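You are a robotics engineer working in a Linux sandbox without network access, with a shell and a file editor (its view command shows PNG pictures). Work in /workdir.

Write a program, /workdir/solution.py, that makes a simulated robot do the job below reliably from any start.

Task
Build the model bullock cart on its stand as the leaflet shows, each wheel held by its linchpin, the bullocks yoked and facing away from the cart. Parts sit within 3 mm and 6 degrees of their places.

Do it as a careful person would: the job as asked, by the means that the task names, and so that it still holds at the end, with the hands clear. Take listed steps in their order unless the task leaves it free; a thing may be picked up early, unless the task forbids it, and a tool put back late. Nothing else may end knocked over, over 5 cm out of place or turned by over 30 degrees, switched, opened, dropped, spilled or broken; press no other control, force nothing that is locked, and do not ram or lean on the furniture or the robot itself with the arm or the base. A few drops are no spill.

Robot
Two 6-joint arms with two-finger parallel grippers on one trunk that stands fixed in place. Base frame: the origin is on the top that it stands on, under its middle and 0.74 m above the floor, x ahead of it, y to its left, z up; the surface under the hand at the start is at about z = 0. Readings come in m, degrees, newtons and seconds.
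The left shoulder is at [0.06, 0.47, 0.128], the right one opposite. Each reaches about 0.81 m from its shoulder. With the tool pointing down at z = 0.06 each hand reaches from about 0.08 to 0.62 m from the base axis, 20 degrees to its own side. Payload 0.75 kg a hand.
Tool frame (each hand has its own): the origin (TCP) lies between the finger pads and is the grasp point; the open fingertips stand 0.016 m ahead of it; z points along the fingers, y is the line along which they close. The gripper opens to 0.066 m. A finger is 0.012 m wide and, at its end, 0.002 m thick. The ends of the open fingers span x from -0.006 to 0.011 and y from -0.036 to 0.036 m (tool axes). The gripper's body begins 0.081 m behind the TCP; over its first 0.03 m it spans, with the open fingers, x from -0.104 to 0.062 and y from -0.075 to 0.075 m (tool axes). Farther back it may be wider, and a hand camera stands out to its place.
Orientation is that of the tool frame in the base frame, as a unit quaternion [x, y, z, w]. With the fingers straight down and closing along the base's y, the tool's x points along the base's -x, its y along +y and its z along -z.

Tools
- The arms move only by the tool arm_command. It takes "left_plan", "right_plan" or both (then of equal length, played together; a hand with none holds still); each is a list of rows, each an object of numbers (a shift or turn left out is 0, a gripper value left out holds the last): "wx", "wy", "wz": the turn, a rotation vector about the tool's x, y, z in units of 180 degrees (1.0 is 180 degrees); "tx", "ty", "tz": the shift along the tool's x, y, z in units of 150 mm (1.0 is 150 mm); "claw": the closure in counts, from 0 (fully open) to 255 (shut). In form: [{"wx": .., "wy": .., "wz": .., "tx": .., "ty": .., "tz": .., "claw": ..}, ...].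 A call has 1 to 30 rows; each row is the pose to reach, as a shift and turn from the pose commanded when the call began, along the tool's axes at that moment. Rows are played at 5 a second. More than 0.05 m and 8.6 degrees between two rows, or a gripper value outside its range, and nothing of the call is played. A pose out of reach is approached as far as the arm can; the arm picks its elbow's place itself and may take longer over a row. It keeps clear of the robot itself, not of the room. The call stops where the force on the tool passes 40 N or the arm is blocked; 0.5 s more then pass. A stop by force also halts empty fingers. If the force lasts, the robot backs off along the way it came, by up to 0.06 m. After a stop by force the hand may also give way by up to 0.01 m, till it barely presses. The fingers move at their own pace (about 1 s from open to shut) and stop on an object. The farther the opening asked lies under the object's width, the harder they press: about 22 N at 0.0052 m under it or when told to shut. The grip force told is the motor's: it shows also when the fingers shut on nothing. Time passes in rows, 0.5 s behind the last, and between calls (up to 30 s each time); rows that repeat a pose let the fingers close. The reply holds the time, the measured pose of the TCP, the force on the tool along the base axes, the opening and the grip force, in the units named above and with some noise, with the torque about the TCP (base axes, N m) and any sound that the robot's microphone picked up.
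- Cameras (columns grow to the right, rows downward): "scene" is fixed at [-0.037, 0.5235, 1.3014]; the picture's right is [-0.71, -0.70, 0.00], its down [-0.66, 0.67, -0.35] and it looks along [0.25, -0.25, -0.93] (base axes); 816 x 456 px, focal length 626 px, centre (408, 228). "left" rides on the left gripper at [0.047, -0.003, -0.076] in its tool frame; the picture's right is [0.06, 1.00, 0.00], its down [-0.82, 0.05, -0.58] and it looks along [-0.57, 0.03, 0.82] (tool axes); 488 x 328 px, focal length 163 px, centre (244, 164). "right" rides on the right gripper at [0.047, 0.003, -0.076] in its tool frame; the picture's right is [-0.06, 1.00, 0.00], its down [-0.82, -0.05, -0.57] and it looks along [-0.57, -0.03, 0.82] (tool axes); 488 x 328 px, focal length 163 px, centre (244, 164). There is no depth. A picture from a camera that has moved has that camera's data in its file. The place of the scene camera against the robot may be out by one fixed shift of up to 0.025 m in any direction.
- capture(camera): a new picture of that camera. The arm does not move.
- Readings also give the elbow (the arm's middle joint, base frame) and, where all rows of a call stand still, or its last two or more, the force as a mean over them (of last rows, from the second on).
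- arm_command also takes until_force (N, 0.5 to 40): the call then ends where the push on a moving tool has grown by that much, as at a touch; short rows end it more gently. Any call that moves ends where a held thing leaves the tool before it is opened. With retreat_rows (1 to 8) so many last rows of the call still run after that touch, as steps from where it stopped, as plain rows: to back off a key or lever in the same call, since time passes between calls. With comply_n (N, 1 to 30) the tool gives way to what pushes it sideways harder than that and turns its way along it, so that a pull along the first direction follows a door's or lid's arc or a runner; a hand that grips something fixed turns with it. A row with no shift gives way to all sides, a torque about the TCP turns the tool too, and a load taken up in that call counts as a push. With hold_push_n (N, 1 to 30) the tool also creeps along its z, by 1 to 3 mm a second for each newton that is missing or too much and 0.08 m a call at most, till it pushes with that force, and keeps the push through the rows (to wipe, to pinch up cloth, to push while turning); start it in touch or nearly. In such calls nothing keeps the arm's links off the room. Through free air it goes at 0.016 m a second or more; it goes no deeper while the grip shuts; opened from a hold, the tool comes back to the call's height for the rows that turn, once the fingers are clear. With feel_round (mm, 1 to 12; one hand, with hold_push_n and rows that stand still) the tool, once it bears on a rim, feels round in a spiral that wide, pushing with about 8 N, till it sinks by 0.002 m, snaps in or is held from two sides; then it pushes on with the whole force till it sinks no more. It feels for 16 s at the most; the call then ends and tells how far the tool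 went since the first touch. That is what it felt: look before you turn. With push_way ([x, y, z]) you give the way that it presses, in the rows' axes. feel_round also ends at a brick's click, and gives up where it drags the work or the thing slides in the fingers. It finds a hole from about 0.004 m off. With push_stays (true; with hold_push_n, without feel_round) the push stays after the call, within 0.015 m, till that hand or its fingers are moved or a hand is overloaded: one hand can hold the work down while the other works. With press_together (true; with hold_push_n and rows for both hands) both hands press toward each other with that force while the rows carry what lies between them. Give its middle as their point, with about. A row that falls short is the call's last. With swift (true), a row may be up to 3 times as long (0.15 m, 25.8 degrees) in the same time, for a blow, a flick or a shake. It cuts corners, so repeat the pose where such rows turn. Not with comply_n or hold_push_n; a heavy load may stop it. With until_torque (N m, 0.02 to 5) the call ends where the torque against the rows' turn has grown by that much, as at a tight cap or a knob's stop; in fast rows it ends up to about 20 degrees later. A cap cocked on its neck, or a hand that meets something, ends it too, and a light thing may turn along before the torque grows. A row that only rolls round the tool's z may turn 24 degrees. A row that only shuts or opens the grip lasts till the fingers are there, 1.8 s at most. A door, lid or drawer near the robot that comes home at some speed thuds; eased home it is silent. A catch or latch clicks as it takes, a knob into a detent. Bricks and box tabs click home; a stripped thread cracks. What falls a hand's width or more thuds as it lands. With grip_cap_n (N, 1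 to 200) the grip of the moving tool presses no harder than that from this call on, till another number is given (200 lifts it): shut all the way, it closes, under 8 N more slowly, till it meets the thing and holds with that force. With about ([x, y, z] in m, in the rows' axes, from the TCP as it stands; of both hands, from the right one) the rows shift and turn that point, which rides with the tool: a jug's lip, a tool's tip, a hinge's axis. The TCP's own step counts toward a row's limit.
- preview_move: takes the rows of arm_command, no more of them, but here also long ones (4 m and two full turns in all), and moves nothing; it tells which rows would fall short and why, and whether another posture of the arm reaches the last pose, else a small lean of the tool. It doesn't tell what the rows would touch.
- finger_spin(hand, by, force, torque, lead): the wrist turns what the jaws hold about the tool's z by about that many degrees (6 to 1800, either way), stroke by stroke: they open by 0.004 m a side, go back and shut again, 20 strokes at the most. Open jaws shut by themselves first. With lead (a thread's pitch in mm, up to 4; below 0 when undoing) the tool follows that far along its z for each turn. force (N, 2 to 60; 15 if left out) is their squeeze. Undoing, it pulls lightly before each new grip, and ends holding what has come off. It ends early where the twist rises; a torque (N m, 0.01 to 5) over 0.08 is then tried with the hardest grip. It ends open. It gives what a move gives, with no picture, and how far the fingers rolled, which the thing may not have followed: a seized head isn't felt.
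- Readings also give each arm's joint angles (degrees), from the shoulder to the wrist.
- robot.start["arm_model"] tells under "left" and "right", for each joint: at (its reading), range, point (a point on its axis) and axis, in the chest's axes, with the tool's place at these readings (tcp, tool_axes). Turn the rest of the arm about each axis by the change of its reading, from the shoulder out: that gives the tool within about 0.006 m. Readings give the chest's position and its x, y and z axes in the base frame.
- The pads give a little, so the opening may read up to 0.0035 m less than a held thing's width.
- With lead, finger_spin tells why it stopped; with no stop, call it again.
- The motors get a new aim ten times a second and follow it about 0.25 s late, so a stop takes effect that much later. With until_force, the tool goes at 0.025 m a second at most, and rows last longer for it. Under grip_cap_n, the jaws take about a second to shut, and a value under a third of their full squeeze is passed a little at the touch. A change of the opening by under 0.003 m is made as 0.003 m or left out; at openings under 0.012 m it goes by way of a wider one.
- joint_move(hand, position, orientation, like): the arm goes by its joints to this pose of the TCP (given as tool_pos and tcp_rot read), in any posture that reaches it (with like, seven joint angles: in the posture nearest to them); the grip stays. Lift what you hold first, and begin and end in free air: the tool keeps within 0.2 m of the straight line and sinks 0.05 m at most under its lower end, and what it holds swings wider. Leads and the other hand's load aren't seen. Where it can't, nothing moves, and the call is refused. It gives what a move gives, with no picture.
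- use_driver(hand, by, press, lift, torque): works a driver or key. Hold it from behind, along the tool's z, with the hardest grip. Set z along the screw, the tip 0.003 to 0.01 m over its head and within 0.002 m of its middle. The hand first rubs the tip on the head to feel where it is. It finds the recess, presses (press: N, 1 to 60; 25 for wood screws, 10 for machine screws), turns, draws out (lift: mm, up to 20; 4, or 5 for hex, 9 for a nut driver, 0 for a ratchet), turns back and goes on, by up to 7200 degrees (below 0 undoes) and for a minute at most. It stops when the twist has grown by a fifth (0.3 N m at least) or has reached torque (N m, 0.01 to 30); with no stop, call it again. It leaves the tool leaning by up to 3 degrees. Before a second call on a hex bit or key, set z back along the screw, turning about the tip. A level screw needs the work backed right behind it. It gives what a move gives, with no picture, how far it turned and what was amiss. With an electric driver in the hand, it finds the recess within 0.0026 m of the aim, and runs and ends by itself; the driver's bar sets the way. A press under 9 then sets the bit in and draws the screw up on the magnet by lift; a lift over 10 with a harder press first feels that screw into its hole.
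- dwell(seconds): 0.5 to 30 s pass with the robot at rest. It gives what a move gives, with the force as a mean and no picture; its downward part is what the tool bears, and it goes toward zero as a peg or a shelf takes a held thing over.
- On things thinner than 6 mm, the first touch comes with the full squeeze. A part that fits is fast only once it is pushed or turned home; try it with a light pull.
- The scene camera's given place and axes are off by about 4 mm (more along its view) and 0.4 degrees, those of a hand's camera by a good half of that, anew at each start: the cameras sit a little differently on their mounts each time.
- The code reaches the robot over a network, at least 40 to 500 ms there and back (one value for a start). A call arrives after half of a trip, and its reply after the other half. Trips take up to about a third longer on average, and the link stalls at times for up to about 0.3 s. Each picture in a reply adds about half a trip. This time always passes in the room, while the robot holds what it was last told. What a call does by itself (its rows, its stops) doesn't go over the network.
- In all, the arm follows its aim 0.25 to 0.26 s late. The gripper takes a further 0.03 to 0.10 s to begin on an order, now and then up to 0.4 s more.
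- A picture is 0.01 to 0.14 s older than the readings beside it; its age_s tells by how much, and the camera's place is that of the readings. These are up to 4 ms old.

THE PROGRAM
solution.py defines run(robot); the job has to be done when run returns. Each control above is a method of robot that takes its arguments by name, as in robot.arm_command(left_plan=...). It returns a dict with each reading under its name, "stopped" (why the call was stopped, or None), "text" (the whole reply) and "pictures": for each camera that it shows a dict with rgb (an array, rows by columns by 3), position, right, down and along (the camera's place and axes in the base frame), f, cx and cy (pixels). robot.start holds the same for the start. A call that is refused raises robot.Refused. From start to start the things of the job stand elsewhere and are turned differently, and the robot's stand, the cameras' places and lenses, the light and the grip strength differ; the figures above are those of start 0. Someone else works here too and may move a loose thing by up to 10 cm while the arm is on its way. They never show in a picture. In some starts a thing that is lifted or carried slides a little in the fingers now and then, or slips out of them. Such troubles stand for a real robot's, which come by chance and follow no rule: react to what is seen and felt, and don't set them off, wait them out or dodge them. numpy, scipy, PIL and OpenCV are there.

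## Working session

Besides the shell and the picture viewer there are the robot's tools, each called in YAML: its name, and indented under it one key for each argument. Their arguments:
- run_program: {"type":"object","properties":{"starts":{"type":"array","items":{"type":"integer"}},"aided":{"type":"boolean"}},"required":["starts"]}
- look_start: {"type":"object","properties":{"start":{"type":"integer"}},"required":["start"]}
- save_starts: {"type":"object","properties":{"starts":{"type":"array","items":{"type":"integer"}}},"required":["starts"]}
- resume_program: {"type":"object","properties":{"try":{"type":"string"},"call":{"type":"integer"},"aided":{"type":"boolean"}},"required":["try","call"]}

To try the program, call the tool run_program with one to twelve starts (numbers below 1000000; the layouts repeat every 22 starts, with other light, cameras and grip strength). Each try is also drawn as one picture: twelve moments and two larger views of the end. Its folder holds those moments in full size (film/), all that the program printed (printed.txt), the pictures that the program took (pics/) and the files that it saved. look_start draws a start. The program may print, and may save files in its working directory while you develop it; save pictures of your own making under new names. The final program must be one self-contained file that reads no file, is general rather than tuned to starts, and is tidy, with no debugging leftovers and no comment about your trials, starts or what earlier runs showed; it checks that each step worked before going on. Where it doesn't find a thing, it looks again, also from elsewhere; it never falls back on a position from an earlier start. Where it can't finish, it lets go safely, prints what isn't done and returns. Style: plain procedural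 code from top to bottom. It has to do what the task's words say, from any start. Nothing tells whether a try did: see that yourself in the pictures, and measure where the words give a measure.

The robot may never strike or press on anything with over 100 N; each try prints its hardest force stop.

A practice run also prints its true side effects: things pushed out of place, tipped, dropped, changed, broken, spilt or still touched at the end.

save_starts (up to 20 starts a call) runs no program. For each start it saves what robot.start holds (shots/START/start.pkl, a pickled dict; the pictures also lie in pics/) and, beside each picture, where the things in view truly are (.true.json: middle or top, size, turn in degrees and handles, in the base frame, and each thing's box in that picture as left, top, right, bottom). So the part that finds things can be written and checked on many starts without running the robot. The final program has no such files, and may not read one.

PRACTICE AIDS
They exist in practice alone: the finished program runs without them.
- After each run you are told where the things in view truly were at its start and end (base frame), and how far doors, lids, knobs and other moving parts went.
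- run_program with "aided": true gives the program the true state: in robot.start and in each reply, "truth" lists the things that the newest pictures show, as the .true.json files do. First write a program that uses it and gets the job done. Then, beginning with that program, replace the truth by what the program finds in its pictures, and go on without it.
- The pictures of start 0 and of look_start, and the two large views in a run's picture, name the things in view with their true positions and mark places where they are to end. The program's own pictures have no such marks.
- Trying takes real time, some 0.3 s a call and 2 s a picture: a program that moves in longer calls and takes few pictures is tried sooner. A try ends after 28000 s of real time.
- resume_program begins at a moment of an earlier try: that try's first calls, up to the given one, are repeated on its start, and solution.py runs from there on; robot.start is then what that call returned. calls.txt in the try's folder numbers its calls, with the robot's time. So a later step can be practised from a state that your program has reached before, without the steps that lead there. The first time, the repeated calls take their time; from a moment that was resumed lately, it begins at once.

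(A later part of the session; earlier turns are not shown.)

```bash
cd /workdir; cat > w/tab.py <<'E'
import json,glob,sys,pickle
names=set()
for s in range(int(sys.argv[1]),int(sys.argv[2])):
    try: d=pickle.load(open(f'shots/{s}/start.pkl','rb'))
    except: continue
    th={}
    for c in ['scene','left','right']:
        for t in json.load(open(f'shots/{s}/pics/000_{c}.true.json'))['things']:
            th[(t['name'],tuple(t['centre']))]=t; names.add(t['name'])
    o=f'{s:2d} '
    for nm,ab in [('cart stand','S'),('cart wheel board','WB'),('cart body board','BB'),('brass linchpin','P'),('green peg doll','D')]:
        for k in sorted(th):
            t=th[k]
            if t['name']==nm:
                c=t['centre']
                o+=f"{ab}({c[0]*1e3:.0f},{c[1]*1e3:.0f}"+(f",{c[2]*1e3:.0f} t{t['tilt']}" if ab in 'PD' else '')+f" {t['yaw']:.0f}) "
    print(o)
print(names)
E
python3 w/tab.py 0 40
```

```text
 0 S(328,199 -86) WB(345,450 -90) BB(347,-40 -91) P(191,578,6 t90 168) P(265,470,23 t0 -90) 
 1 S(306,190 -95) WB(345,450 -90) BB(329,-57 -94) P(194,403,6 t90 -180) P(215,528,23 t1 -164) D(219,594,21 t0 -124) 
 2 S(316,207 -85) BB(340,-72 -89) P(195,461,6 t90 5) P(209,560,20 t90 -42) D(233,616,21 t0 3) 
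 3 S(325,208 -83) WB(345,450 -90) BB(304,-68 -89) D(398,641,21 t0 108) 
 4 S(344,190 -95) BB(338,-63 -88) P(191,495,6 t90 173) P(292,599,6 t90 34) D(194,544,21 t0 98) 
 5 S(335,168 -88) WB(345,400 -90) BB(287,-108 -79) P(174,415,6 t90 142) P(247,537,6 t90 -101) D(390,543,21 t0 131) 
 6 S(322,146 -90) BB(324,-115 -88) P(195,435,6 t90 -10) P(215,569,6 t90 -89) D(266,593,21 t0 29) 
 7 S(315,193 -89) WB(345,450 -90) BB(336,-62 -86) P(190,601,6 t90 -143) P(265,470,23 t0 -90) D(295,631,21 t0 -43) 
 8 S(313,203 -95) WB(339,447 -89) BB(326,-52 -84) P(258,465,23 t0 -89) P(310,524,20 t2 -15) D(382,611,21 t0 -102) 
 9 S(313,190 -94) BB(306,-61 -93) P(185,470,6 t90 -142) D(265,400,25 t0 -90) 
10 S(305,194 84) WB(345,450 -90) BB(352,-67 -90) P(173,568,6 t90 2) P(192,439,6 t90 0) D(265,400,25 t0 -90) 
11 S(327,206 -84) BB(342,-74 -87) P(191,428,6 t90 -141) P(194,584,6 t90 -178) D(265,400,25 t0 -90) 
12 S(324,93 -84) BB(297,-162 -89) P(144,342,6 t90 -82) P(187,400,6 t90 -125) D(272,542,21 t0 153) 
13 S(306,157 -94) WB(345,400 -90) BB(346,-102 -90) P(186,348,6 t90 -1) P(194,487,6 t90 -171) D(299,586,21 t0 -120) 
14 S(327,197 -91) WB(334,445 -89) BB(332,-43 -88) P(217,465,20 t0 97) P(236,608,6 t90 -137) D(254,395,25 t0 -89) 
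15 S(355,108 -92) BB(307,-165 -90) P(184,348,6 t90 -37) P(271,428,23 t0 -90) D(369,519,21 t0 110) 
16 S(316,101 -94) WB(345,350 -90) BB(343,-160 -94) P(176,335,6 t90 -57) P(265,430,23 t0 -90) D(265,300,25 t0 -90) 
17 S(333,206 -90) WB(309,444 -94) BB(332,-35 -93) P(206,532,20 t0 -178) P(245,397,20 t90 134) D(363,650,21 t0 -80) 
18 S(342,200 -80) WB(345,450 -90) BB(326,-70 -93) P(204,505,20 t90 90) P(219,604,6 t90 -91) D(265,400,25 t0 -90) 
19 S(335,202 -85) BB(319,-65 -82) P(186,409,6 t90 177) P(235,595,6 t90 81) D(194,527,21 t0 45) 
20 S(319,184 -90) BB(310,-76 -90) P(183,457,6 t90 -155) P(191,606,6 t90 -143) D(265,400,25 t0 -90) 
21 S(306,183 -90) BB(309,-74 -92) P(193,476,6 t90 -12) P(221,520,20 t0 51) D(251,627,21 t0 -111) 
22 S(328,199 -86) WB(345,450 -90) BB(347,-40 -91) P(190,578,6 t90 168) P(265,470,23 t0 -90) D(182,403,21 t0 -133) 
23 S(306,190 -95) WB(345,450 -90) BB(329,-58 -94) P(194,403,6 t90 -180) P(215,528,23 t1 -164) D(219,593,21 t0 -124) 
24 S(316,207 -85) WB(345,450 -90) BB(340,-72 -89) P(209,560,20 t90 -42) D(233,616,21 t0 3) 
25 S(325,208 -83) WB(345,450 -90) BB(304,-68 -89) P(214,620,6 t90 -34) D(398,641,21 t0 108) 
26 S(344,190 -95) BB(338,-63 -88) P(191,495,6 t90 173) P(292,599,6 t90 34) D(194,544,21 t0 98) 
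27 S(335,167 -88) WB(345,400 -90) BB(287,-108 -79) P(174,415,6 t90 142) P(247,536,6 t90 -101) D(390,543,21 t0 131) 
28 S(322,146 -90) WB(345,400 -90) BB(324,-115 -88) P(215,569,6 t90 -89) D(266,593,21 t0 29) 
29 S(315,193 -89) WB(345,450 -90) BB(336,-62 -86) P(189,601,6 t90 -143) P(265,470,23 t0 -90) D(295,631,21 t0 -43) 
30 S(313,203 -95) BB(326,-52 -84) P(258,465,23 t0 -89) P(310,524,20 t2 -15) D(382,611,21 t0 -102) 
31 S(313,190 -94) BB(306,-61 -93) P(185,470,6 t90 -142) P(261,596,6 t90 63) D(265,400,25 t0 -90) 
32 S(305,194 84) BB(352,-67 -90) P(173,568,6 t90 2) P(192,439,6 t90 0) D(265,400,25 t0 -90) 
33 S(327,206 -84) BB(342,-74 -87) P(191,428,6 t90 -141) P(194,584,6 t90 -178) D(265,400,25 t0 -90) 
34 S(324,93 -84) BB(297,-162 -89) P(144,342,6 t90 -82) P(187,400,6 t90 -125) D(272,542,21 t0 153) 
35 S(306,157 -94) WB(345,400 -90) BB(347,-101 -90) P(186,348,6 t90 -1) P(193,487,6 t90 -171) D(298,586,21 t0 -120) 
36 S(327,197 -91) WB(334,445 -89) BB(332,-43 -88) P(217,465,20 t0 97) D(254,395,25 t0 -89) 
37 S(355,108 -92) WB(351,349 -90) BB(307,-165 -90) P(184,348,6 t90 -37) P(271,428,23 t0 -90) D(369,519,21 t0 110) 
38 S(316,101 -94) WB(345,350 -90) BB(343,-160 -94) P(176,335,6 t90 -57) P(265,430,23 t0 -90) D(265,300,25 t0 -90) 
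39 S(333,206 -90) WB(309,444 -94) BB(332,-35 -93) P(206,532,20 t0 -178) P(245,397,20 t90 134) D(363,650,21 t0 -80) 
{'cart yoke', 'cart wheel', 'green peg doll', 'brass linchpin', 'yellow plug', 'yellow lead', 'cart leaflet', 'cart stand', 'green cloth', 'cart bed', 'cart wheel board', 'cart side rail', 'white toy bullock', 'black toy bullock', 'cart body board'}
```

```bash
cd /workdir; python3 -c "
import cv2,numpy as np
ims=[cv2.imread(f'shots/{s}/pics/000_scene.png') for s in range(22)]
for i,im in enumerate(ims): cv2.putText(im,str(i),(10,40),0,1.3,(0,0,255),3)
ims=[cv2.resize(i,None,fx=.6,fy=.6,interpolation=cv2.INTER_AREA) for i in ims]
ims+= [ims[0]*0]*2
cv2.imwrite('w/a.png',np.vstack([np.hstack(ims[i:i+4]) for i in range(0,24,4)]))
"
```

```text
(no output)
```

View /workdir/w/a.png

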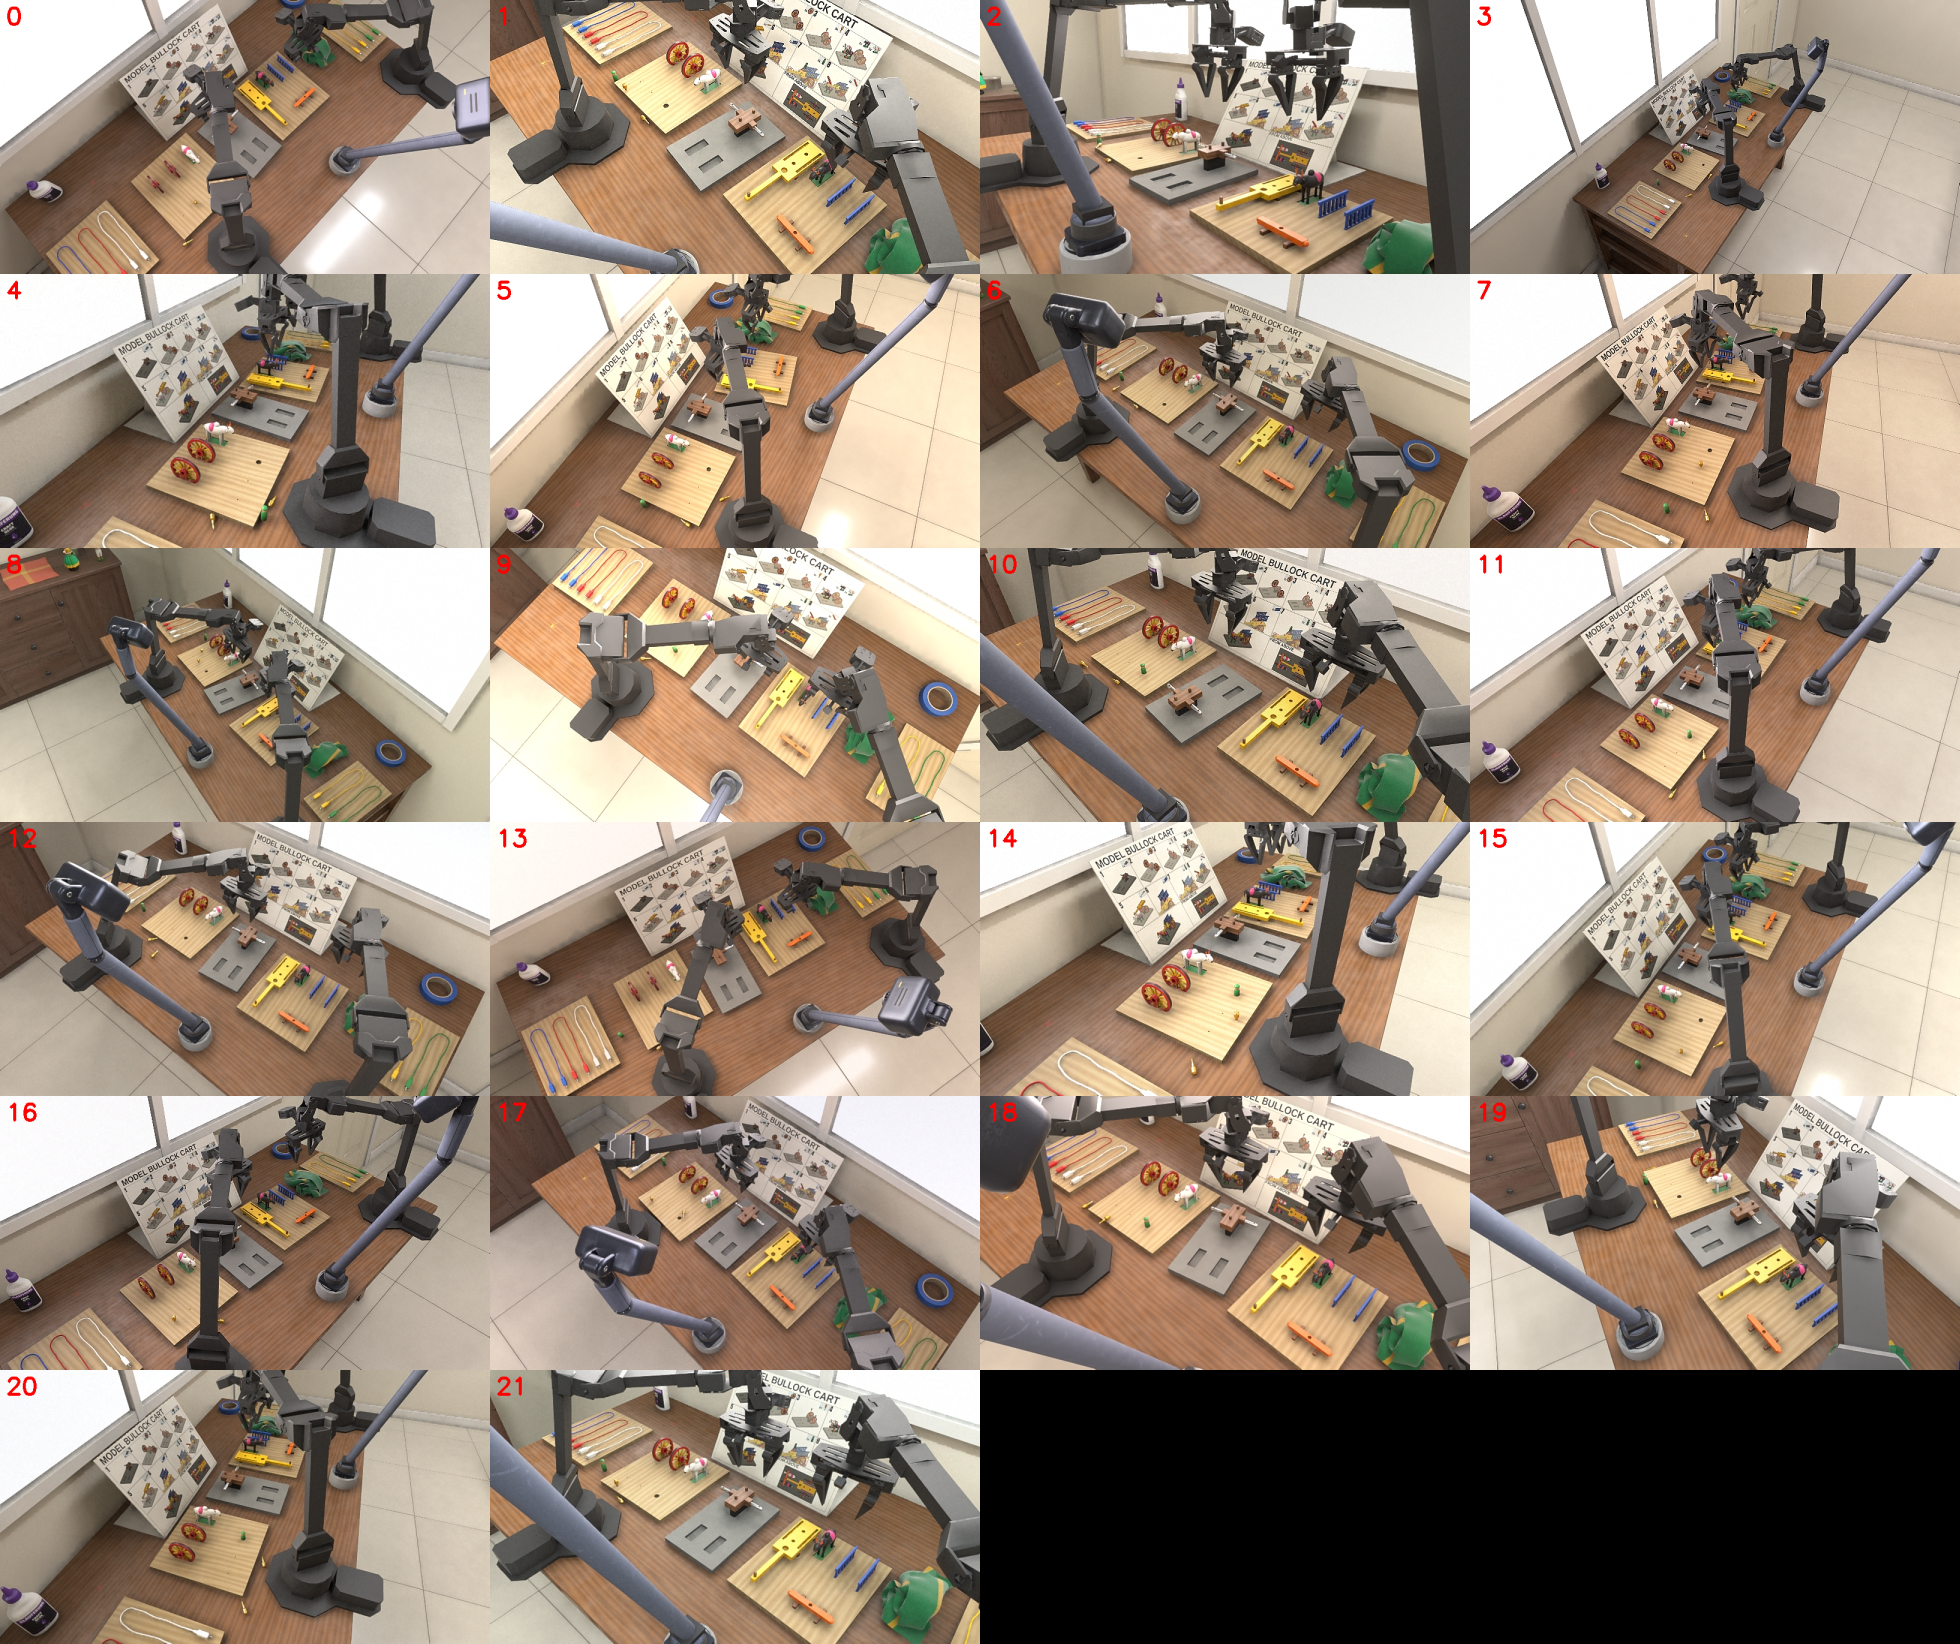

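```bash
cd /workdir; python3 -c "
import cv2,numpy as np
a=cv2.imread('shots/14/pics/000_scene.png')[20:270,170:440]
b=cv2.imread('shots/4/pics/000_scene.png')[30:280,170:440]
cv2.imwrite('w/a.png',cv2.resize(np.hstack([a,b]),None,fx=3.5,fy=3.5,interpolation=cv2.INTER_LANCZOS4))
a=cv2.imread('shots/21/pics/000_scene.png')
cv2.imwrite('w/b.png',cv2.resize(a,None,fx=2.2,fy=2.2,interpolation=cv2.INTER_LANCZOS4))
"
```

```text
(no output)
```

View /workdir/w/a.png

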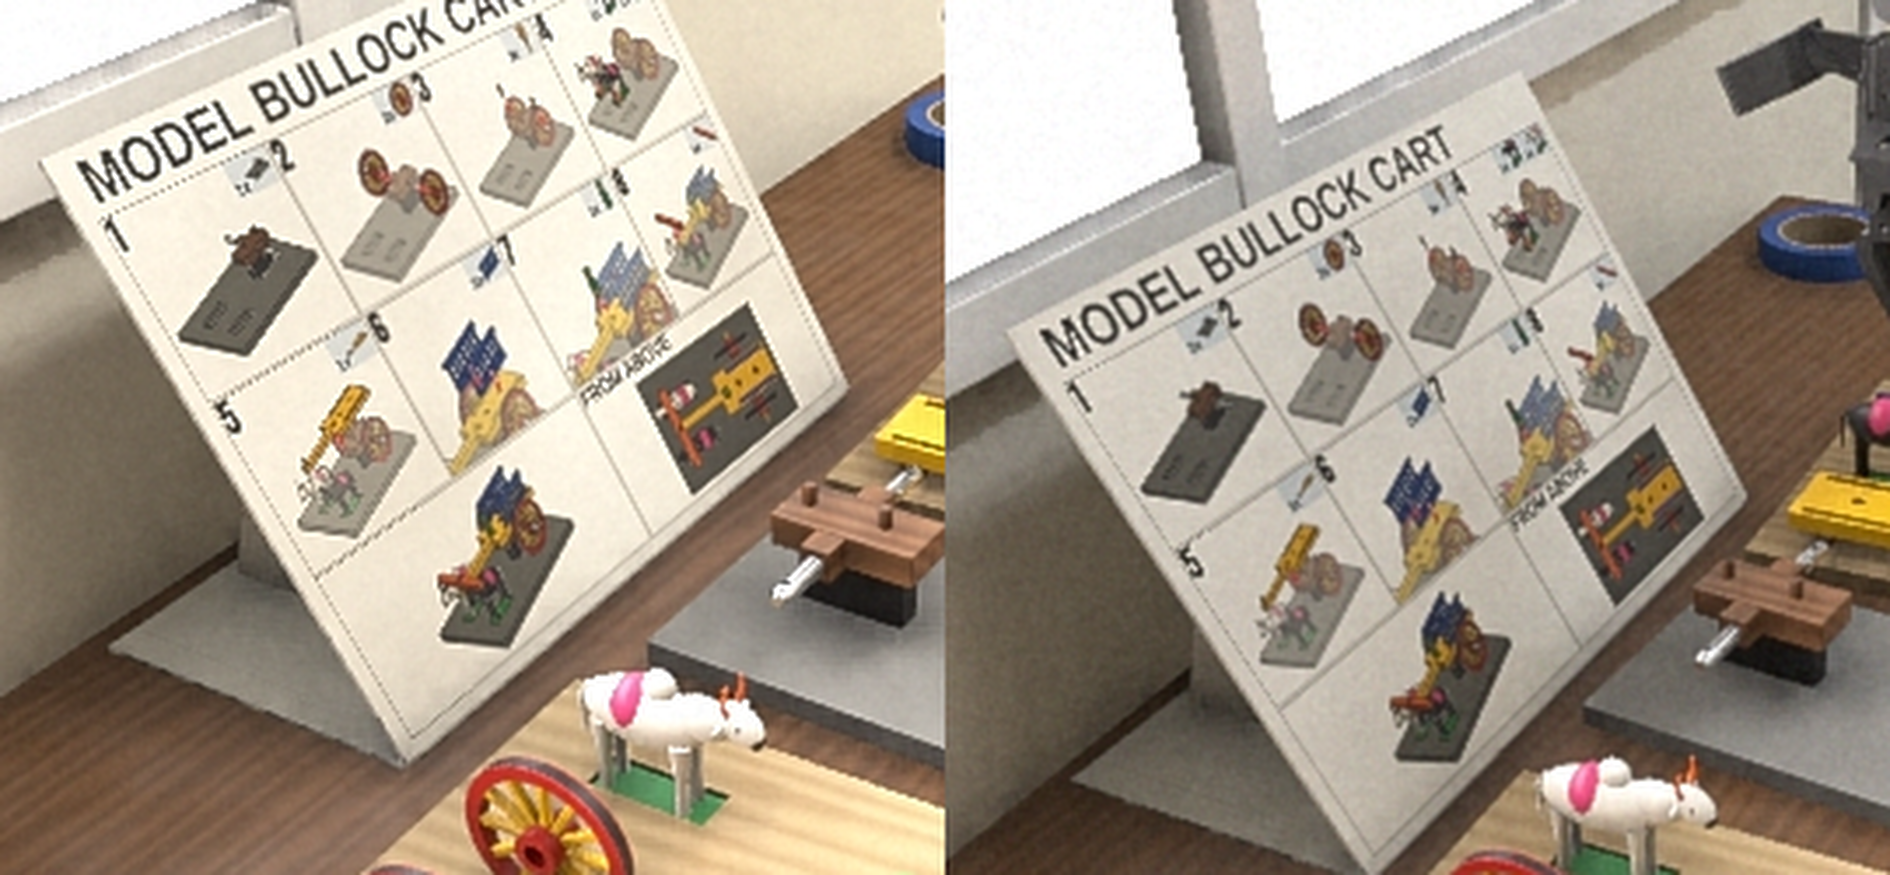

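View /workdir/w/b.png

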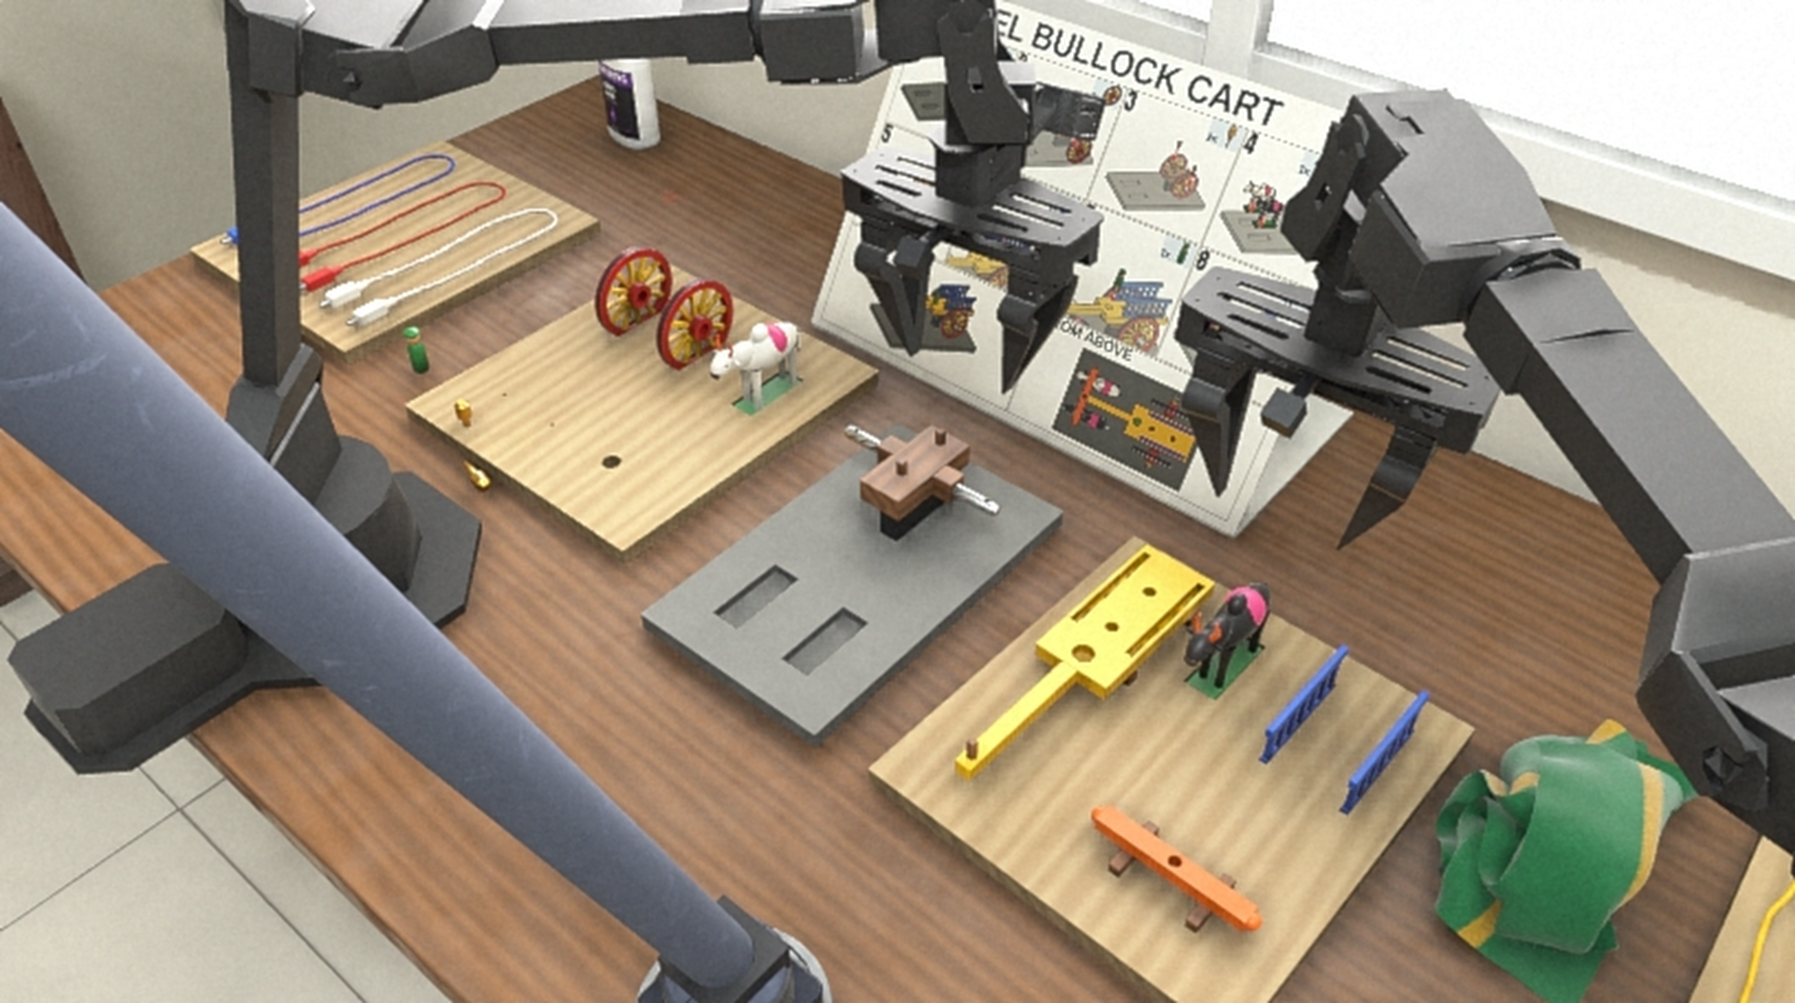

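look_start:
  start: 10

```text
t: 0.0
left_tool_pos: [0.368, 0.1957, 0.2214]
left_tcp_rot: [0.002, 1.0, 0.005, -0.005]
left_force: [0.3, -0.4, 0.2]
left_moment: [0.0, -0.02, -0.01]
left_finger_gap: 0.0661
left_finger_force: 0.0
left_joint angles: [41.7, 11.0, 0.0, 77.1, 0.0, 92.8, 41.5]
left_elbow: [0.146, 0.3929, 0.411]
right_tool_pos: [0.3305, -0.1221, 0.2215]
right_tcp_rot: [-0.003, 1.0, -0.006, -0.004]
right_force: [0.5, -0.1, -0.1]
right_moment: [0.01, 0.0, 0.0]
right_finger_gap: 0.0661
right_finger_force: 0.0
right_joint angles: [52.1, 17.0, 0.0, 68.6, 0.0, 95.3, 51.8]
right_elbow: [0.1489, -0.3561, 0.3979]
chest position: [0.0001, -0.0001, 0.1279]
chest axes: [[1.0, 0.0004, 0.0], [-0.0004, 1.0, 0.0], [0.0, 0.0, 1.0]]
pictures: runs/003_start10/pics/000_scene.png, runs/003_start10/pics/000_right.png, runs/003_start10/pics/000_left.png
```

View /workdir/runs/003_start10/pics/000_scene.png

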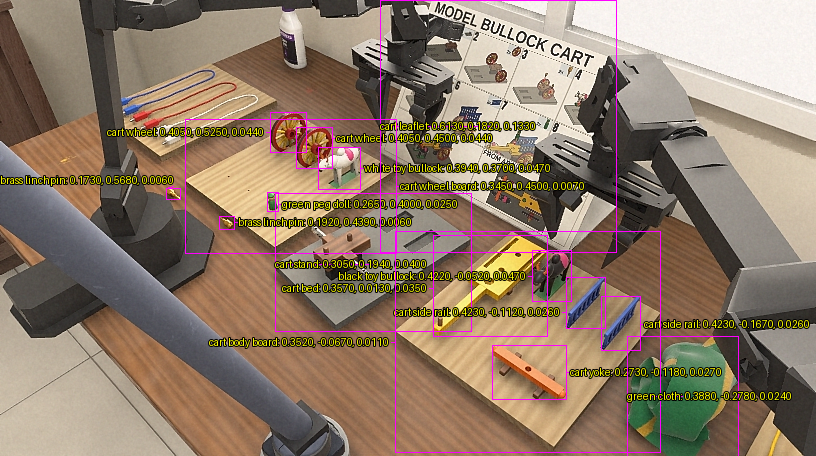

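```bash
cd /workdir; cat > solution.py <<'E'
import numpy as np, pickle, time, os, sys
from scipy.spatial.transform import Rotation as Rot

def T(R,p):
    M=np.eye(4); M[:3,:3]=R; M[:3,3]=p; return M
DOWN=np.diag([-1.,1,-1])
def pose(p,yaw=0,pitch=0,roll=0):
    return T(Rot.from_euler('ZYX',[yaw,pitch,roll],degrees=True).as_matrix()@DOWN,p)
def read(r,h): return T(Rot.from_quat(r[h+'_tcp_rot']).as_matrix(),r[h+'_tool_pos'])
def run(robot):
    print(os.getcwd(), os.listdir('.'), sys.version, os.cpu_count())
    print([a for a in dir(robot) if not a.startswith('_')])
    r=robot.start
    print(r.keys())
    cmd={h:read(r,h) for h in('left','right')}
    log=[]
    def go(h,G,claw=None,hold=2,show=False):
        D=np.linalg.inv(cmd[h])@G
        rv=Rot.from_matrix(D[:3,:3]).as_rotvec()
        n=max(1,int(np.ceil(max(np.linalg.norm(D[:3,3])/0.03,np.degrees(np.linalg.norm(rv))/7))))
        rows=[]
        for i in list(range(1,n+1))+[n]*hold:
            w=rv*i/n/np.pi; t=D[:3,3]*i/n/0.15
            row=dict(wx=w[0],wy=w[1],wz=w[2],tx=t[0],ty=t[1],tz=t[2])
            if claw is not None: row['claw']=claw
            rows.append({k:float(v) for k,v in row.items()})
        t0=time.time()
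        r=robot.arm_command(**{h+'_plan':rows})
        cmd[h]=G
        M=read(r,h); E=np.linalg.inv(G)@M
        print(h,'t',r['t'],'real',round(time.time()-t0,2),'goal',G[:3,3].round(4),'err',((M-G)[:3,3]*1e3).round(1),np.degrees(Rot.from_matrix(M[:3,:3]@G[:3,:3].T).as_rotvec()).round(1),r['stopped'],r[h+'_force'],list(r['pictures']))
        if show: print(r['text']); print(r.keys())
        return r
    def cap(c):
        t0=time.time(); r=robot.capture(camera=c); print('cap',c,r['t'] if 't' in r else None,round(time.time()-t0,2)); log.append((c,r)); return r
    go('right',pose([0.33,-0.25,0.25]),show=True)
    go('left',pose([0.40,0.2,0.16])); r=cap('left'); print(r['text'], r.keys())
    go('left',pose([0.42,0.2,0.12])); cap('left')
    go('left',pose([0.30,0.2,0.10])); cap('left')
    go('left',pose([0.25,0.2,0.06])); cap('left')
    go('left',pose([0.36,0.2,0.16])); 
    go('left',pose([0.42,0.16,0.15],pitch=-80)); cap('left')
    go('left',pose([0.36,0.2,0.2])); 
    go('left',pose([0.28,0.47,0.15])); cap('left')
    go('left',pose([0.28,0.47,0.07])); cap('left')
    go('left',pose([0.40,0.49,0.14])); cap('left')
    go('left',pose([0.33,0.40,0.25]))
    go('right',pose([0.40,0.0,0.16])); cap('right')
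    go('right',pose([0.28,-0.04,0.10])); cap('right')
    go('right',pose([0.42,-0.11,0.12])); cap('right')
    cap('scene')
    pickle.dump(log,open('log.pkl','wb'))
E
```

```text
(no output)
```

run_program:
  starts: [0]
  aided: true

```text
start 0: the program ran to its end; ended at 40 s after 27 calls; force stops 0; side effects: none; picture: runs/004_start0/film.png
truly, at the start (base frame, m): cart stand middle [0.328, 0.199, 0.04], turned -86.0 degrees; cart wheel middle [0.405, 0.525, 0.044], turned 0.0 degrees; brass linchpin middle [0.191, 0.578, 0.006], turned 168.0 degrees; cart side rail middle [0.416, -0.087, 0.026], turned -91.0 degrees; cart wheel middle [0.405, 0.45, 0.044], turned 0.0 degrees; brass linchpin middle [0.265, 0.47, 0.023], turned -90.0 degrees; cart side rail middle [0.415, -0.142, 0.026], turned -91.0 degrees; white toy bullock middle [0.394, 0.37, 0.047], turned -90.0 degrees; black toy bullock middle [0.417, -0.027, 0.047], turned -91.0 degrees; cart bed middle [0.354, 0.04, 0.035], turned -91.0 degrees; cart yoke middle [0.266, -0.088, 0.027], turned -91.0 degrees; cart body board middle [0.347, -0.04, 0.011], turned -91.0 degrees; cart leaflet middle [0.607, 0.179, 0.133], turned -91.0 degrees; green cloth middle [0.388, -0.278, 0.024], its own corners [[0.387, -0.268, 0.001], [0.304, -0.326, 0.002], [0.439, -0.246, 0.033], [0.515, -0.295, 0.001]], 17% lying open; cart wheel board middle [0.345, 0.45, 0.007], turned -90.0 degrees; yellow plug middle [0.259, -0.392, 0.02], turned -90.0 degrees
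truly, at the end (base frame, m): cart stand middle [0.328, 0.199, 0.04], turned -86.0 degrees; cart wheel middle [0.405, 0.525, 0.044], turned 0.0 degrees; brass linchpin middle [0.191, 0.578, 0.006], turned 168.0 degrees; cart side rail middle [0.416, -0.087, 0.026], turned -91.0 degrees; cart wheel middle [0.405, 0.45, 0.044], turned 0.0 degrees; brass linchpin middle [0.265, 0.47, 0.023], turned -90.0 degrees; cart side rail middle [0.415, -0.142, 0.026], turned -91.0 degrees; white toy bullock middle [0.394, 0.37, 0.047], turned -90.0 degrees; black toy bullock middle [0.417, -0.027, 0.047], turned -91.0 degrees; cart bed middle [0.354, 0.04, 0.035], turned -91.0 degrees; cart yoke middle [0.266, -0.088, 0.027], turned -91.0 degrees; cart body board middle [0.347, -0.04, 0.011], turned -91.0 degrees; green cloth middle [0.388, -0.278, 0.024], its own corners [[0.387, -0.268, 0.001], [0.304, -0.326, 0.002], [0.439, -0.246, 0.033], [0.515, -0.295, 0.001]], 17% lying open; cart wheel board middle [0.345, 0.45, 0.007], turned -90.0 degrees; yellow lead middle [0.381, -0.413, 0.016]; yellow plug middle [0.259, -0.392, 0.02], turned -90.0 degrees
 0.0, 88.2, 0.3, 93.9, 38.8]
right_elbow: [0.099, -0.4379, 0.4299]
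right joints allow a turn about the tool's z of: [130.0, -210.0]
chest position: [0.0001, 0.0, 0.1281]
chest axes: [[1.0, 0.0, 0.0], [0.0, 1.0, 0.0], [0.0, 0.0, 1.0]]
dict_keys(['stopped', 'text', 't', 'left_tool_pos', 'left_tcp_rot', 'left_force', 'left_mean force', 'left_moment', 'left_finger_gap', 'left_finger_force', 'left_joint angles', 'left_elbow', 'right_tool_pos', 'right_tcp_rot', 'right_force', 'right_mean force', 'right_moment', 'right_finger_gap', 'right_finger_force', 'right_joint angles', 'right_elbow', "right joints allow a turn about the tool's z of", 'chest position', 'chest axes', 'truth', 'pictures'])
left t 3.8 real 0.4 goal [0.4  0.2  0.16] err [ 1.3 -0.7  4.7] [-0.3 -0.5  0.1] None [1.3, -1.8, 5.5] []
cap left None 0.34
taken dict_keys(['stopped', 'text', 'taken', 'truth', 'pictures'])
left t 5.7 real 0.38 goal [0.42 0.2  0.12] err [ 0.9 -0.7  5.3] [-0.3 -0.5  0.3] None [0.5, -0.2, 4.0] []
cap left None 0.38
left t 8.2 real 0.55 goal [0.3 0.2 0.1] err [ 1.3  0.9 -2. ] [0.7 0.3 0. ] None [6.7, -7.3, -0.6] []
cap left None 0.32
left t 10.4 real 0.43 goal [0.25 0.2  0.06] err [ 1.6 -0.2 -1.8] [0.7 0.  0. ] None [5.7, -7.9, -1.4] []
cap left None 0.31
left t 12.9 real 0.52 goal [0.36 0.2  0.16] err [-1.9  2.3  0.5] [ 0.2 -0.3  0.2] None [-6.6, 6.6, -3.5] []
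left t 16.5 real 0.9 goal [0.42 0.16 0.15] err [2.2 0.6 4.4] [-0.2 -0.2  0.4] None [-0.2, 1.1, 4.1] []
cap left None 0.33
left t 20.4 real 0.84 goal [0.36 0.2  0.2 ] err [-1.5  1.1  0.7] [ 0.1 -0.3  0.1] None [-8.7, 6.6, -4.8] []
left t 23.6 real 0.86 goal [0.28 0.47 0.15] err [ 0.5 -1.  -0.6] [-0.5  0.1  0.1] None [7.7, 0.0, 2.8] []
cap left None 0.32
left t 25.7 real 0.44 goal [0.28 0.47 0.07] err [ 0.9 -1.2  2.5] [-0.5 -0.7  0. ] None [0.3, 0.4, 5.1] []
cap left None 0.38
left t 28.2 real 0.53 goal [0.4  0.49 0.14] err [-2.3 -1.6 -0.9] [-0.6 -0.1  0. ] None [-8.9, -0.7, -3.7] []
cap left None 0.31
left t 30.9 real 0.58 goal [0.33 0.4  0.25] err [ 0.9  0.3 -5.6] [-0.3  0.7  0. ] None [-0.1, 0.1, -6.2] []
right t 33.8 real 0.83 goal [0.4  0.   0.16] err [ -6.6 -26.   11.1] [0.3 0.1 0.3] None [-5.8, -8.3, -2.6] []
cap right None 0.35
right t 36.5 real 0.64 goal [ 0.28 -0.04  0.1 ] err [ -7.5 -25.7   3.6] [-0.7  0.3  0.3] None [8.4, 14.2, 1.0] []
cap right None 0.41
right t 39.2 real 0.54 goal [ 0.42 -0.11  0.12] err [ -7.8 -27.4   9.7] [ 0.3  0.  -0.1] None [-10.3, -9.8, -3.2] []
cap right None 0.28
cap scene None 0.54
```

```bash
cd /workdir; ls runs/004_start0 runs/004_start0/*/ | head -80; head -60 runs/004_start0/printed.txt; cat runs/004_start0/calls.txt | head -8
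```

```text
runs/004_start0:
calls.txt
film
film.png
log.pkl
pics
printed.txt
solution.py

runs/004_start0/film/:
00_0s.png
01_6s.png
02_6s.png
03_13s.png
04_20s.png
05_26s.png
06_26s.png
07_31s.png
08_36s.png
09_40s.png
10_40s.png
11_40s.png

runs/004_start0/pics/:
000_left.json
000_left.png
000_right.json
000_right.png
000_scene.json
000_scene.png
003_left.json
003_left.png
006_left.json
006_left.png
008_left.json
008_left.png
010_left.json
010_left.png
014_left.json
014_left.png
018_left.json
018_left.png
021_left.json
021_left.png
023_left.json
023_left.png
027_right.json
027_right.png
030_right.json
030_right.png
032_right.json
032_right.png
033_scene.json
033_scene.png
/workdir/runs/004_start0 ['.link', 'solution.py', 'printed.txt', 'pics'] 3.13.15 (main, Aug  5 2026, 12:25:43) [GCC 15.3.0] 2
['Refused', 'start']
dict_keys(['stopped', 'text', 't', 'left_tool_pos', 'left_tcp_rot', 'left_force', 'left_moment', 'left_finger_gap', 'left_finger_force', 'left_joint angles', 'left_elbow', 'right_tool_pos', 'right_tcp_rot', 'right_force', 'right_moment', 'right_finger_gap', 'right_finger_force', 'right_joint angles', 'right_elbow', 'chest position', 'chest axes', 'truth', 'pictures', 'arm_model'])
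right t 2.0 real 0.49 goal [ 0.33 -0.25  0.25] err [ 0.7  0.2 -1.7] [0.  0.5 0.1] None [10.1, 7.3, 5.9] []
t: 2.0
left_tool_pos: [0.3901, 0.2432, 0.2207]
left_tcp_rot: [0.003, 1.0, 0.003, -0.007]
left_force: [-4.3, 3.2, -2.4]
left_mean force: [-4.4, 2.92, -3.41]
left_moment: [-0.06, -0.21, 0.04]
left_finger_gap: 0.066
left_finger_force: 0.1
left_joint angles: [34.4, 8.5, 0.0, 80.6, 0.1, 91.8, 34.1]
left_elbow: [0.1451, 0.4109, 0.416]
right_tool_pos: [0.3307, -0.2498, 0.2483]
right_tcp_rot: [-0.001, 1.0, 0.0, -0.004]
right_force: [10.1, 7.3, 5.9]
right_mean force: [8.73, 7.22, 5.31]
right_moment: [-0.27, 0.22, -0.01]
right_finger_gap: 0.066
right_finger_force: 0.0
right_joint angles: [38.9, -1.7, 0.0, 88.2, 0.3, 93.9, 38.8]
right_elbow: [0.099, -0.4379, 0.4299]
right joints allow a turn about the tool's z of: [130.0, -210.0]
chest position: [0.0001, 0.0, 0.1281]
chest axes: [[1.0, 0.0, 0.0], [0.0, 1.0, 0.0], [0.0, 0.0, 1.0]]
dict_keys(['stopped', 'text', 't', 'left_tool_pos', 'left_tcp_rot', 'left_force', 'left_mean force', 'left_moment', 'left_finger_gap', 'left_finger_force', 'left_joint angles', 'left_elbow', 'right_tool_pos', 'right_tcp_rot', 'right_force', 'right_mean force', 'right_moment', 'right_finger_gap', 'right_finger_force', 'right_joint angles', 'right_elbow', "right joints allow a turn about the tool's z of", 'chest position', 'chest axes', 'truth', 'pictures'])
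left t 3.8 real 0.4 goal [0.4  0.2  0.16] err [ 1.3 -0.7  4.7] [-0.3 -0.5  0.1] None [1.3, -1.8, 5.5] []
cap left None 0.34
taken dict_keys(['stopped', 'text', 'taken', 'truth', 'pictures'])
left t 5.7 real 0.38 goal [0.42 0.2  0.12] err [ 0.9 -0.7  5.3] [-0.3 -0.5  0.3] None [0.5, -0.2, 4.0] []
cap left None 0.38
left t 8.2 real 0.55 goal [0.3 0.2 0.1] err [ 1.3  0.9 -2. ] [0.7 0.3 0. ] None [6.7, -7.3, -0.6] []
cap left None 0.32
left t 10.4 real 0.43 goal [0.25 0.2  0.06] err [ 1.6 -0.2 -1.8] [0.7 0.  0. ] None [5.7, -7.9, -1.4] []
cap left None 0.31
left t 12.9 real 0.52 goal [0.36 0.2  0.16] err [-1.9  2.3  0.5] [ 0.2 -0.3  0.2] None [-6.6, 6.6, -3.5] []
left t 16.5 real 0.9 goal [0.42 0.16 0.15] err [2.2 0.6 4.4] [-0.2 -0.2  0.4] None [-0.2, 1.1, 4.1] []
cap left None 0.33
left t 20.4 real 0.84 goal [0.36 0.2  0.2 ] err [-1.5  1.1  0.7] [ 0.1 -0.3  0.1] None [-8.7, 6.6, -4.8] []
left t 23.6 real 0.86 goal [0.28 0.47 0.15] err [ 0.5 -1.  -0.6] [-0.5  0.1  0.1] None [7.7, 0.0, 2.8] []
cap left None 0.32
left t 25.7 real 0.44 goal [0.28 0.47 0.07] err [ 0.9 -1.2  2.5] [-0.5 -0.7  0. ] None [0.3, 0.4, 5.1] []
cap left None 0.38
left t 28.2 real 0.53 goal [0.4  0.49 0.14] err [-2.3 -1.6 -0.9] [-0.6 -0.1  0. ] None [-8.9, -0.7, -3.7] []
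cap left None 0.31
left t 30.9 real 0.58 goal [0.33 0.4  0.25] err [ 0.9  0.3 -5.6] [-0.3  0.7  0. ] None [-0.1, 0.1, -6.2] []
right t 33.8 real 0.83 goal [0.4  0.   0.16] err [ -6.6 -26.   11.1] [0.3 0.1 0.3] None [-5.8, -8.3, -2.6] []
cap right None 0.35
right t 36.5 real 0.64 goal [ 0.28 -0.04  0.1 ] err [ -7.5 -25.7   3.6] [-0.7  0.3  0.3] None [8.4, 14.2, 1.0] []
cap right None 0.41
right t 39.2 real 0.54 goal [ 0.42 -0.11  0.12] err [ -7.8 -27.4   9.7] [ 0.3  0.  -0.1] None [-10.3, -9.8, -3.2] []
cap right None 0.28
cap scene None 0.54
1 2.0 s arm_command
2 3.8 s arm_command
3 4.0 s capture
4 5.7 s arm_command
5 5.9 s capture
6 8.2 s arm_command
7 8.6 s capture
8 10.4 s arm_command
```

View /workdir/runs/004_start0/film.png

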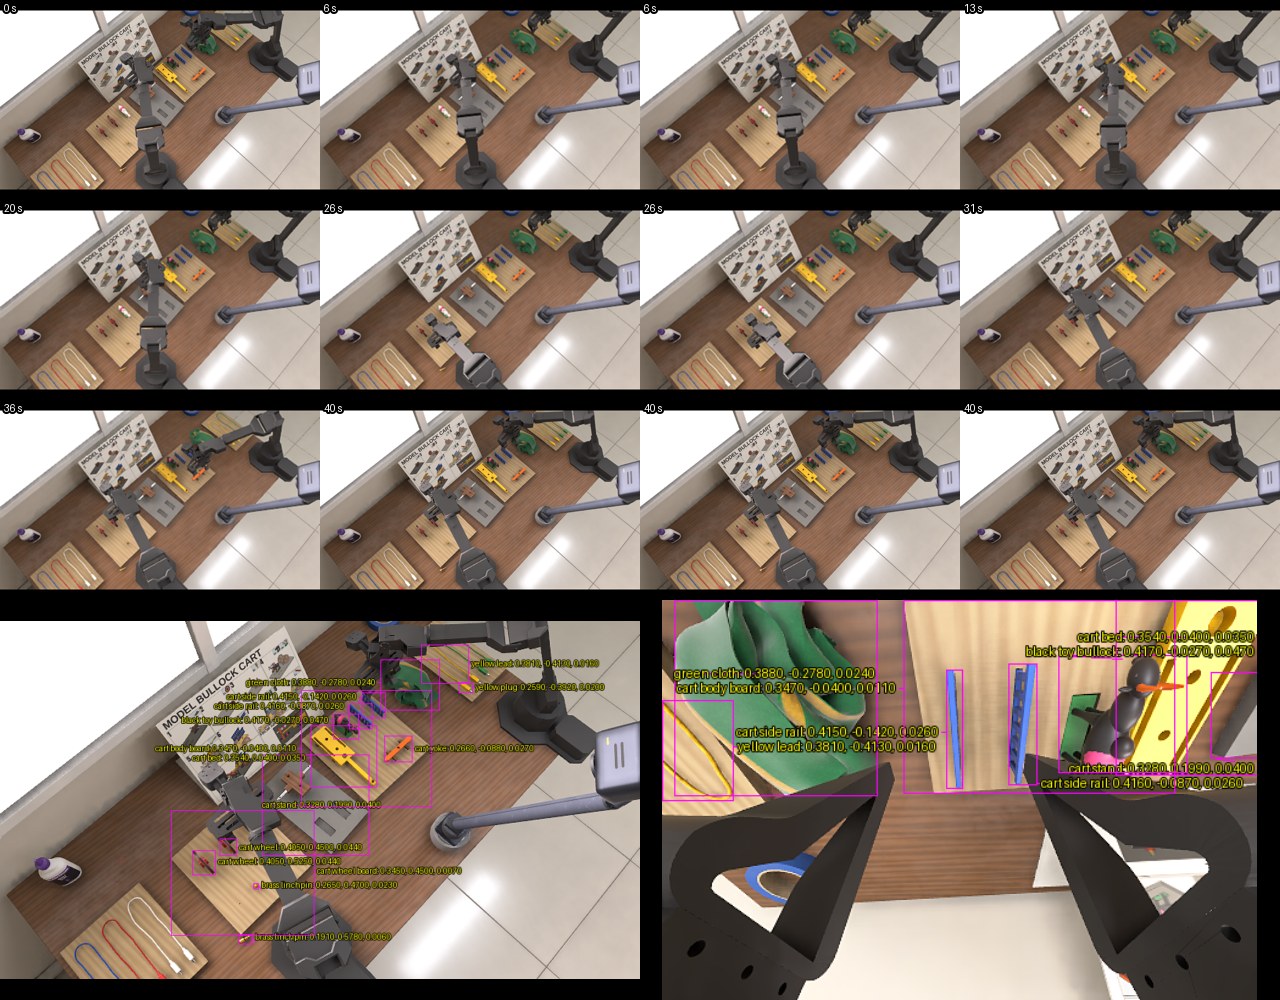

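```bash
cd /workdir; cat > w/mont.py <<'E'
import cv2,sys,numpy as np
# usage: mont.py out scale cols [crop x0,y0,x1,y1|-] files...
out,s,cols,crop=sys.argv[1],float(sys.argv[2]),int(sys.argv[3]),sys.argv[4]
ims=[]
for f in sys.argv[5:]:
    im=cv2.imread(f)
    if crop!='-':
        x0,y0,x1,y1=map(int,crop.split(',')); im=im[y0:y1,x0:x1]
    im=cv2.resize(im,None,fx=s,fy=s,interpolation=cv2.INTER_CUBIC if s>=1 else cv2.INTER_AREA)
    cv2.putText(im,f.split('/')[-1][:-4],(4,16),0,.55,(255,0,255),2)
    ims.append(im)
H=max(i.shape[0] for i in ims); W=max(i.shape[1] for i in ims)
ims=[cv2.copyMakeBorder(i,0,H-i.shape[0],0,W-i.shape[1],0) for i in ims]
while len(ims)%cols: ims.append(ims[0]*0)
cv2.imwrite(out,np.vstack([np.hstack(ims[i:i+cols]) for i in range(0,len(ims),cols)]))
E
cd runs/004_start0/pics; python3 /workdir/w/mont.py /workdir/w/a.png 2 2 - 006_left.png 008_left.png 014_left.png 021_left.png;  python3 /workdir/w/mont.py /workdir/w/b.png 2 2 - 023_left.png 027_right.png 030_right.png 010_left.png
```

```text
(no output)
```

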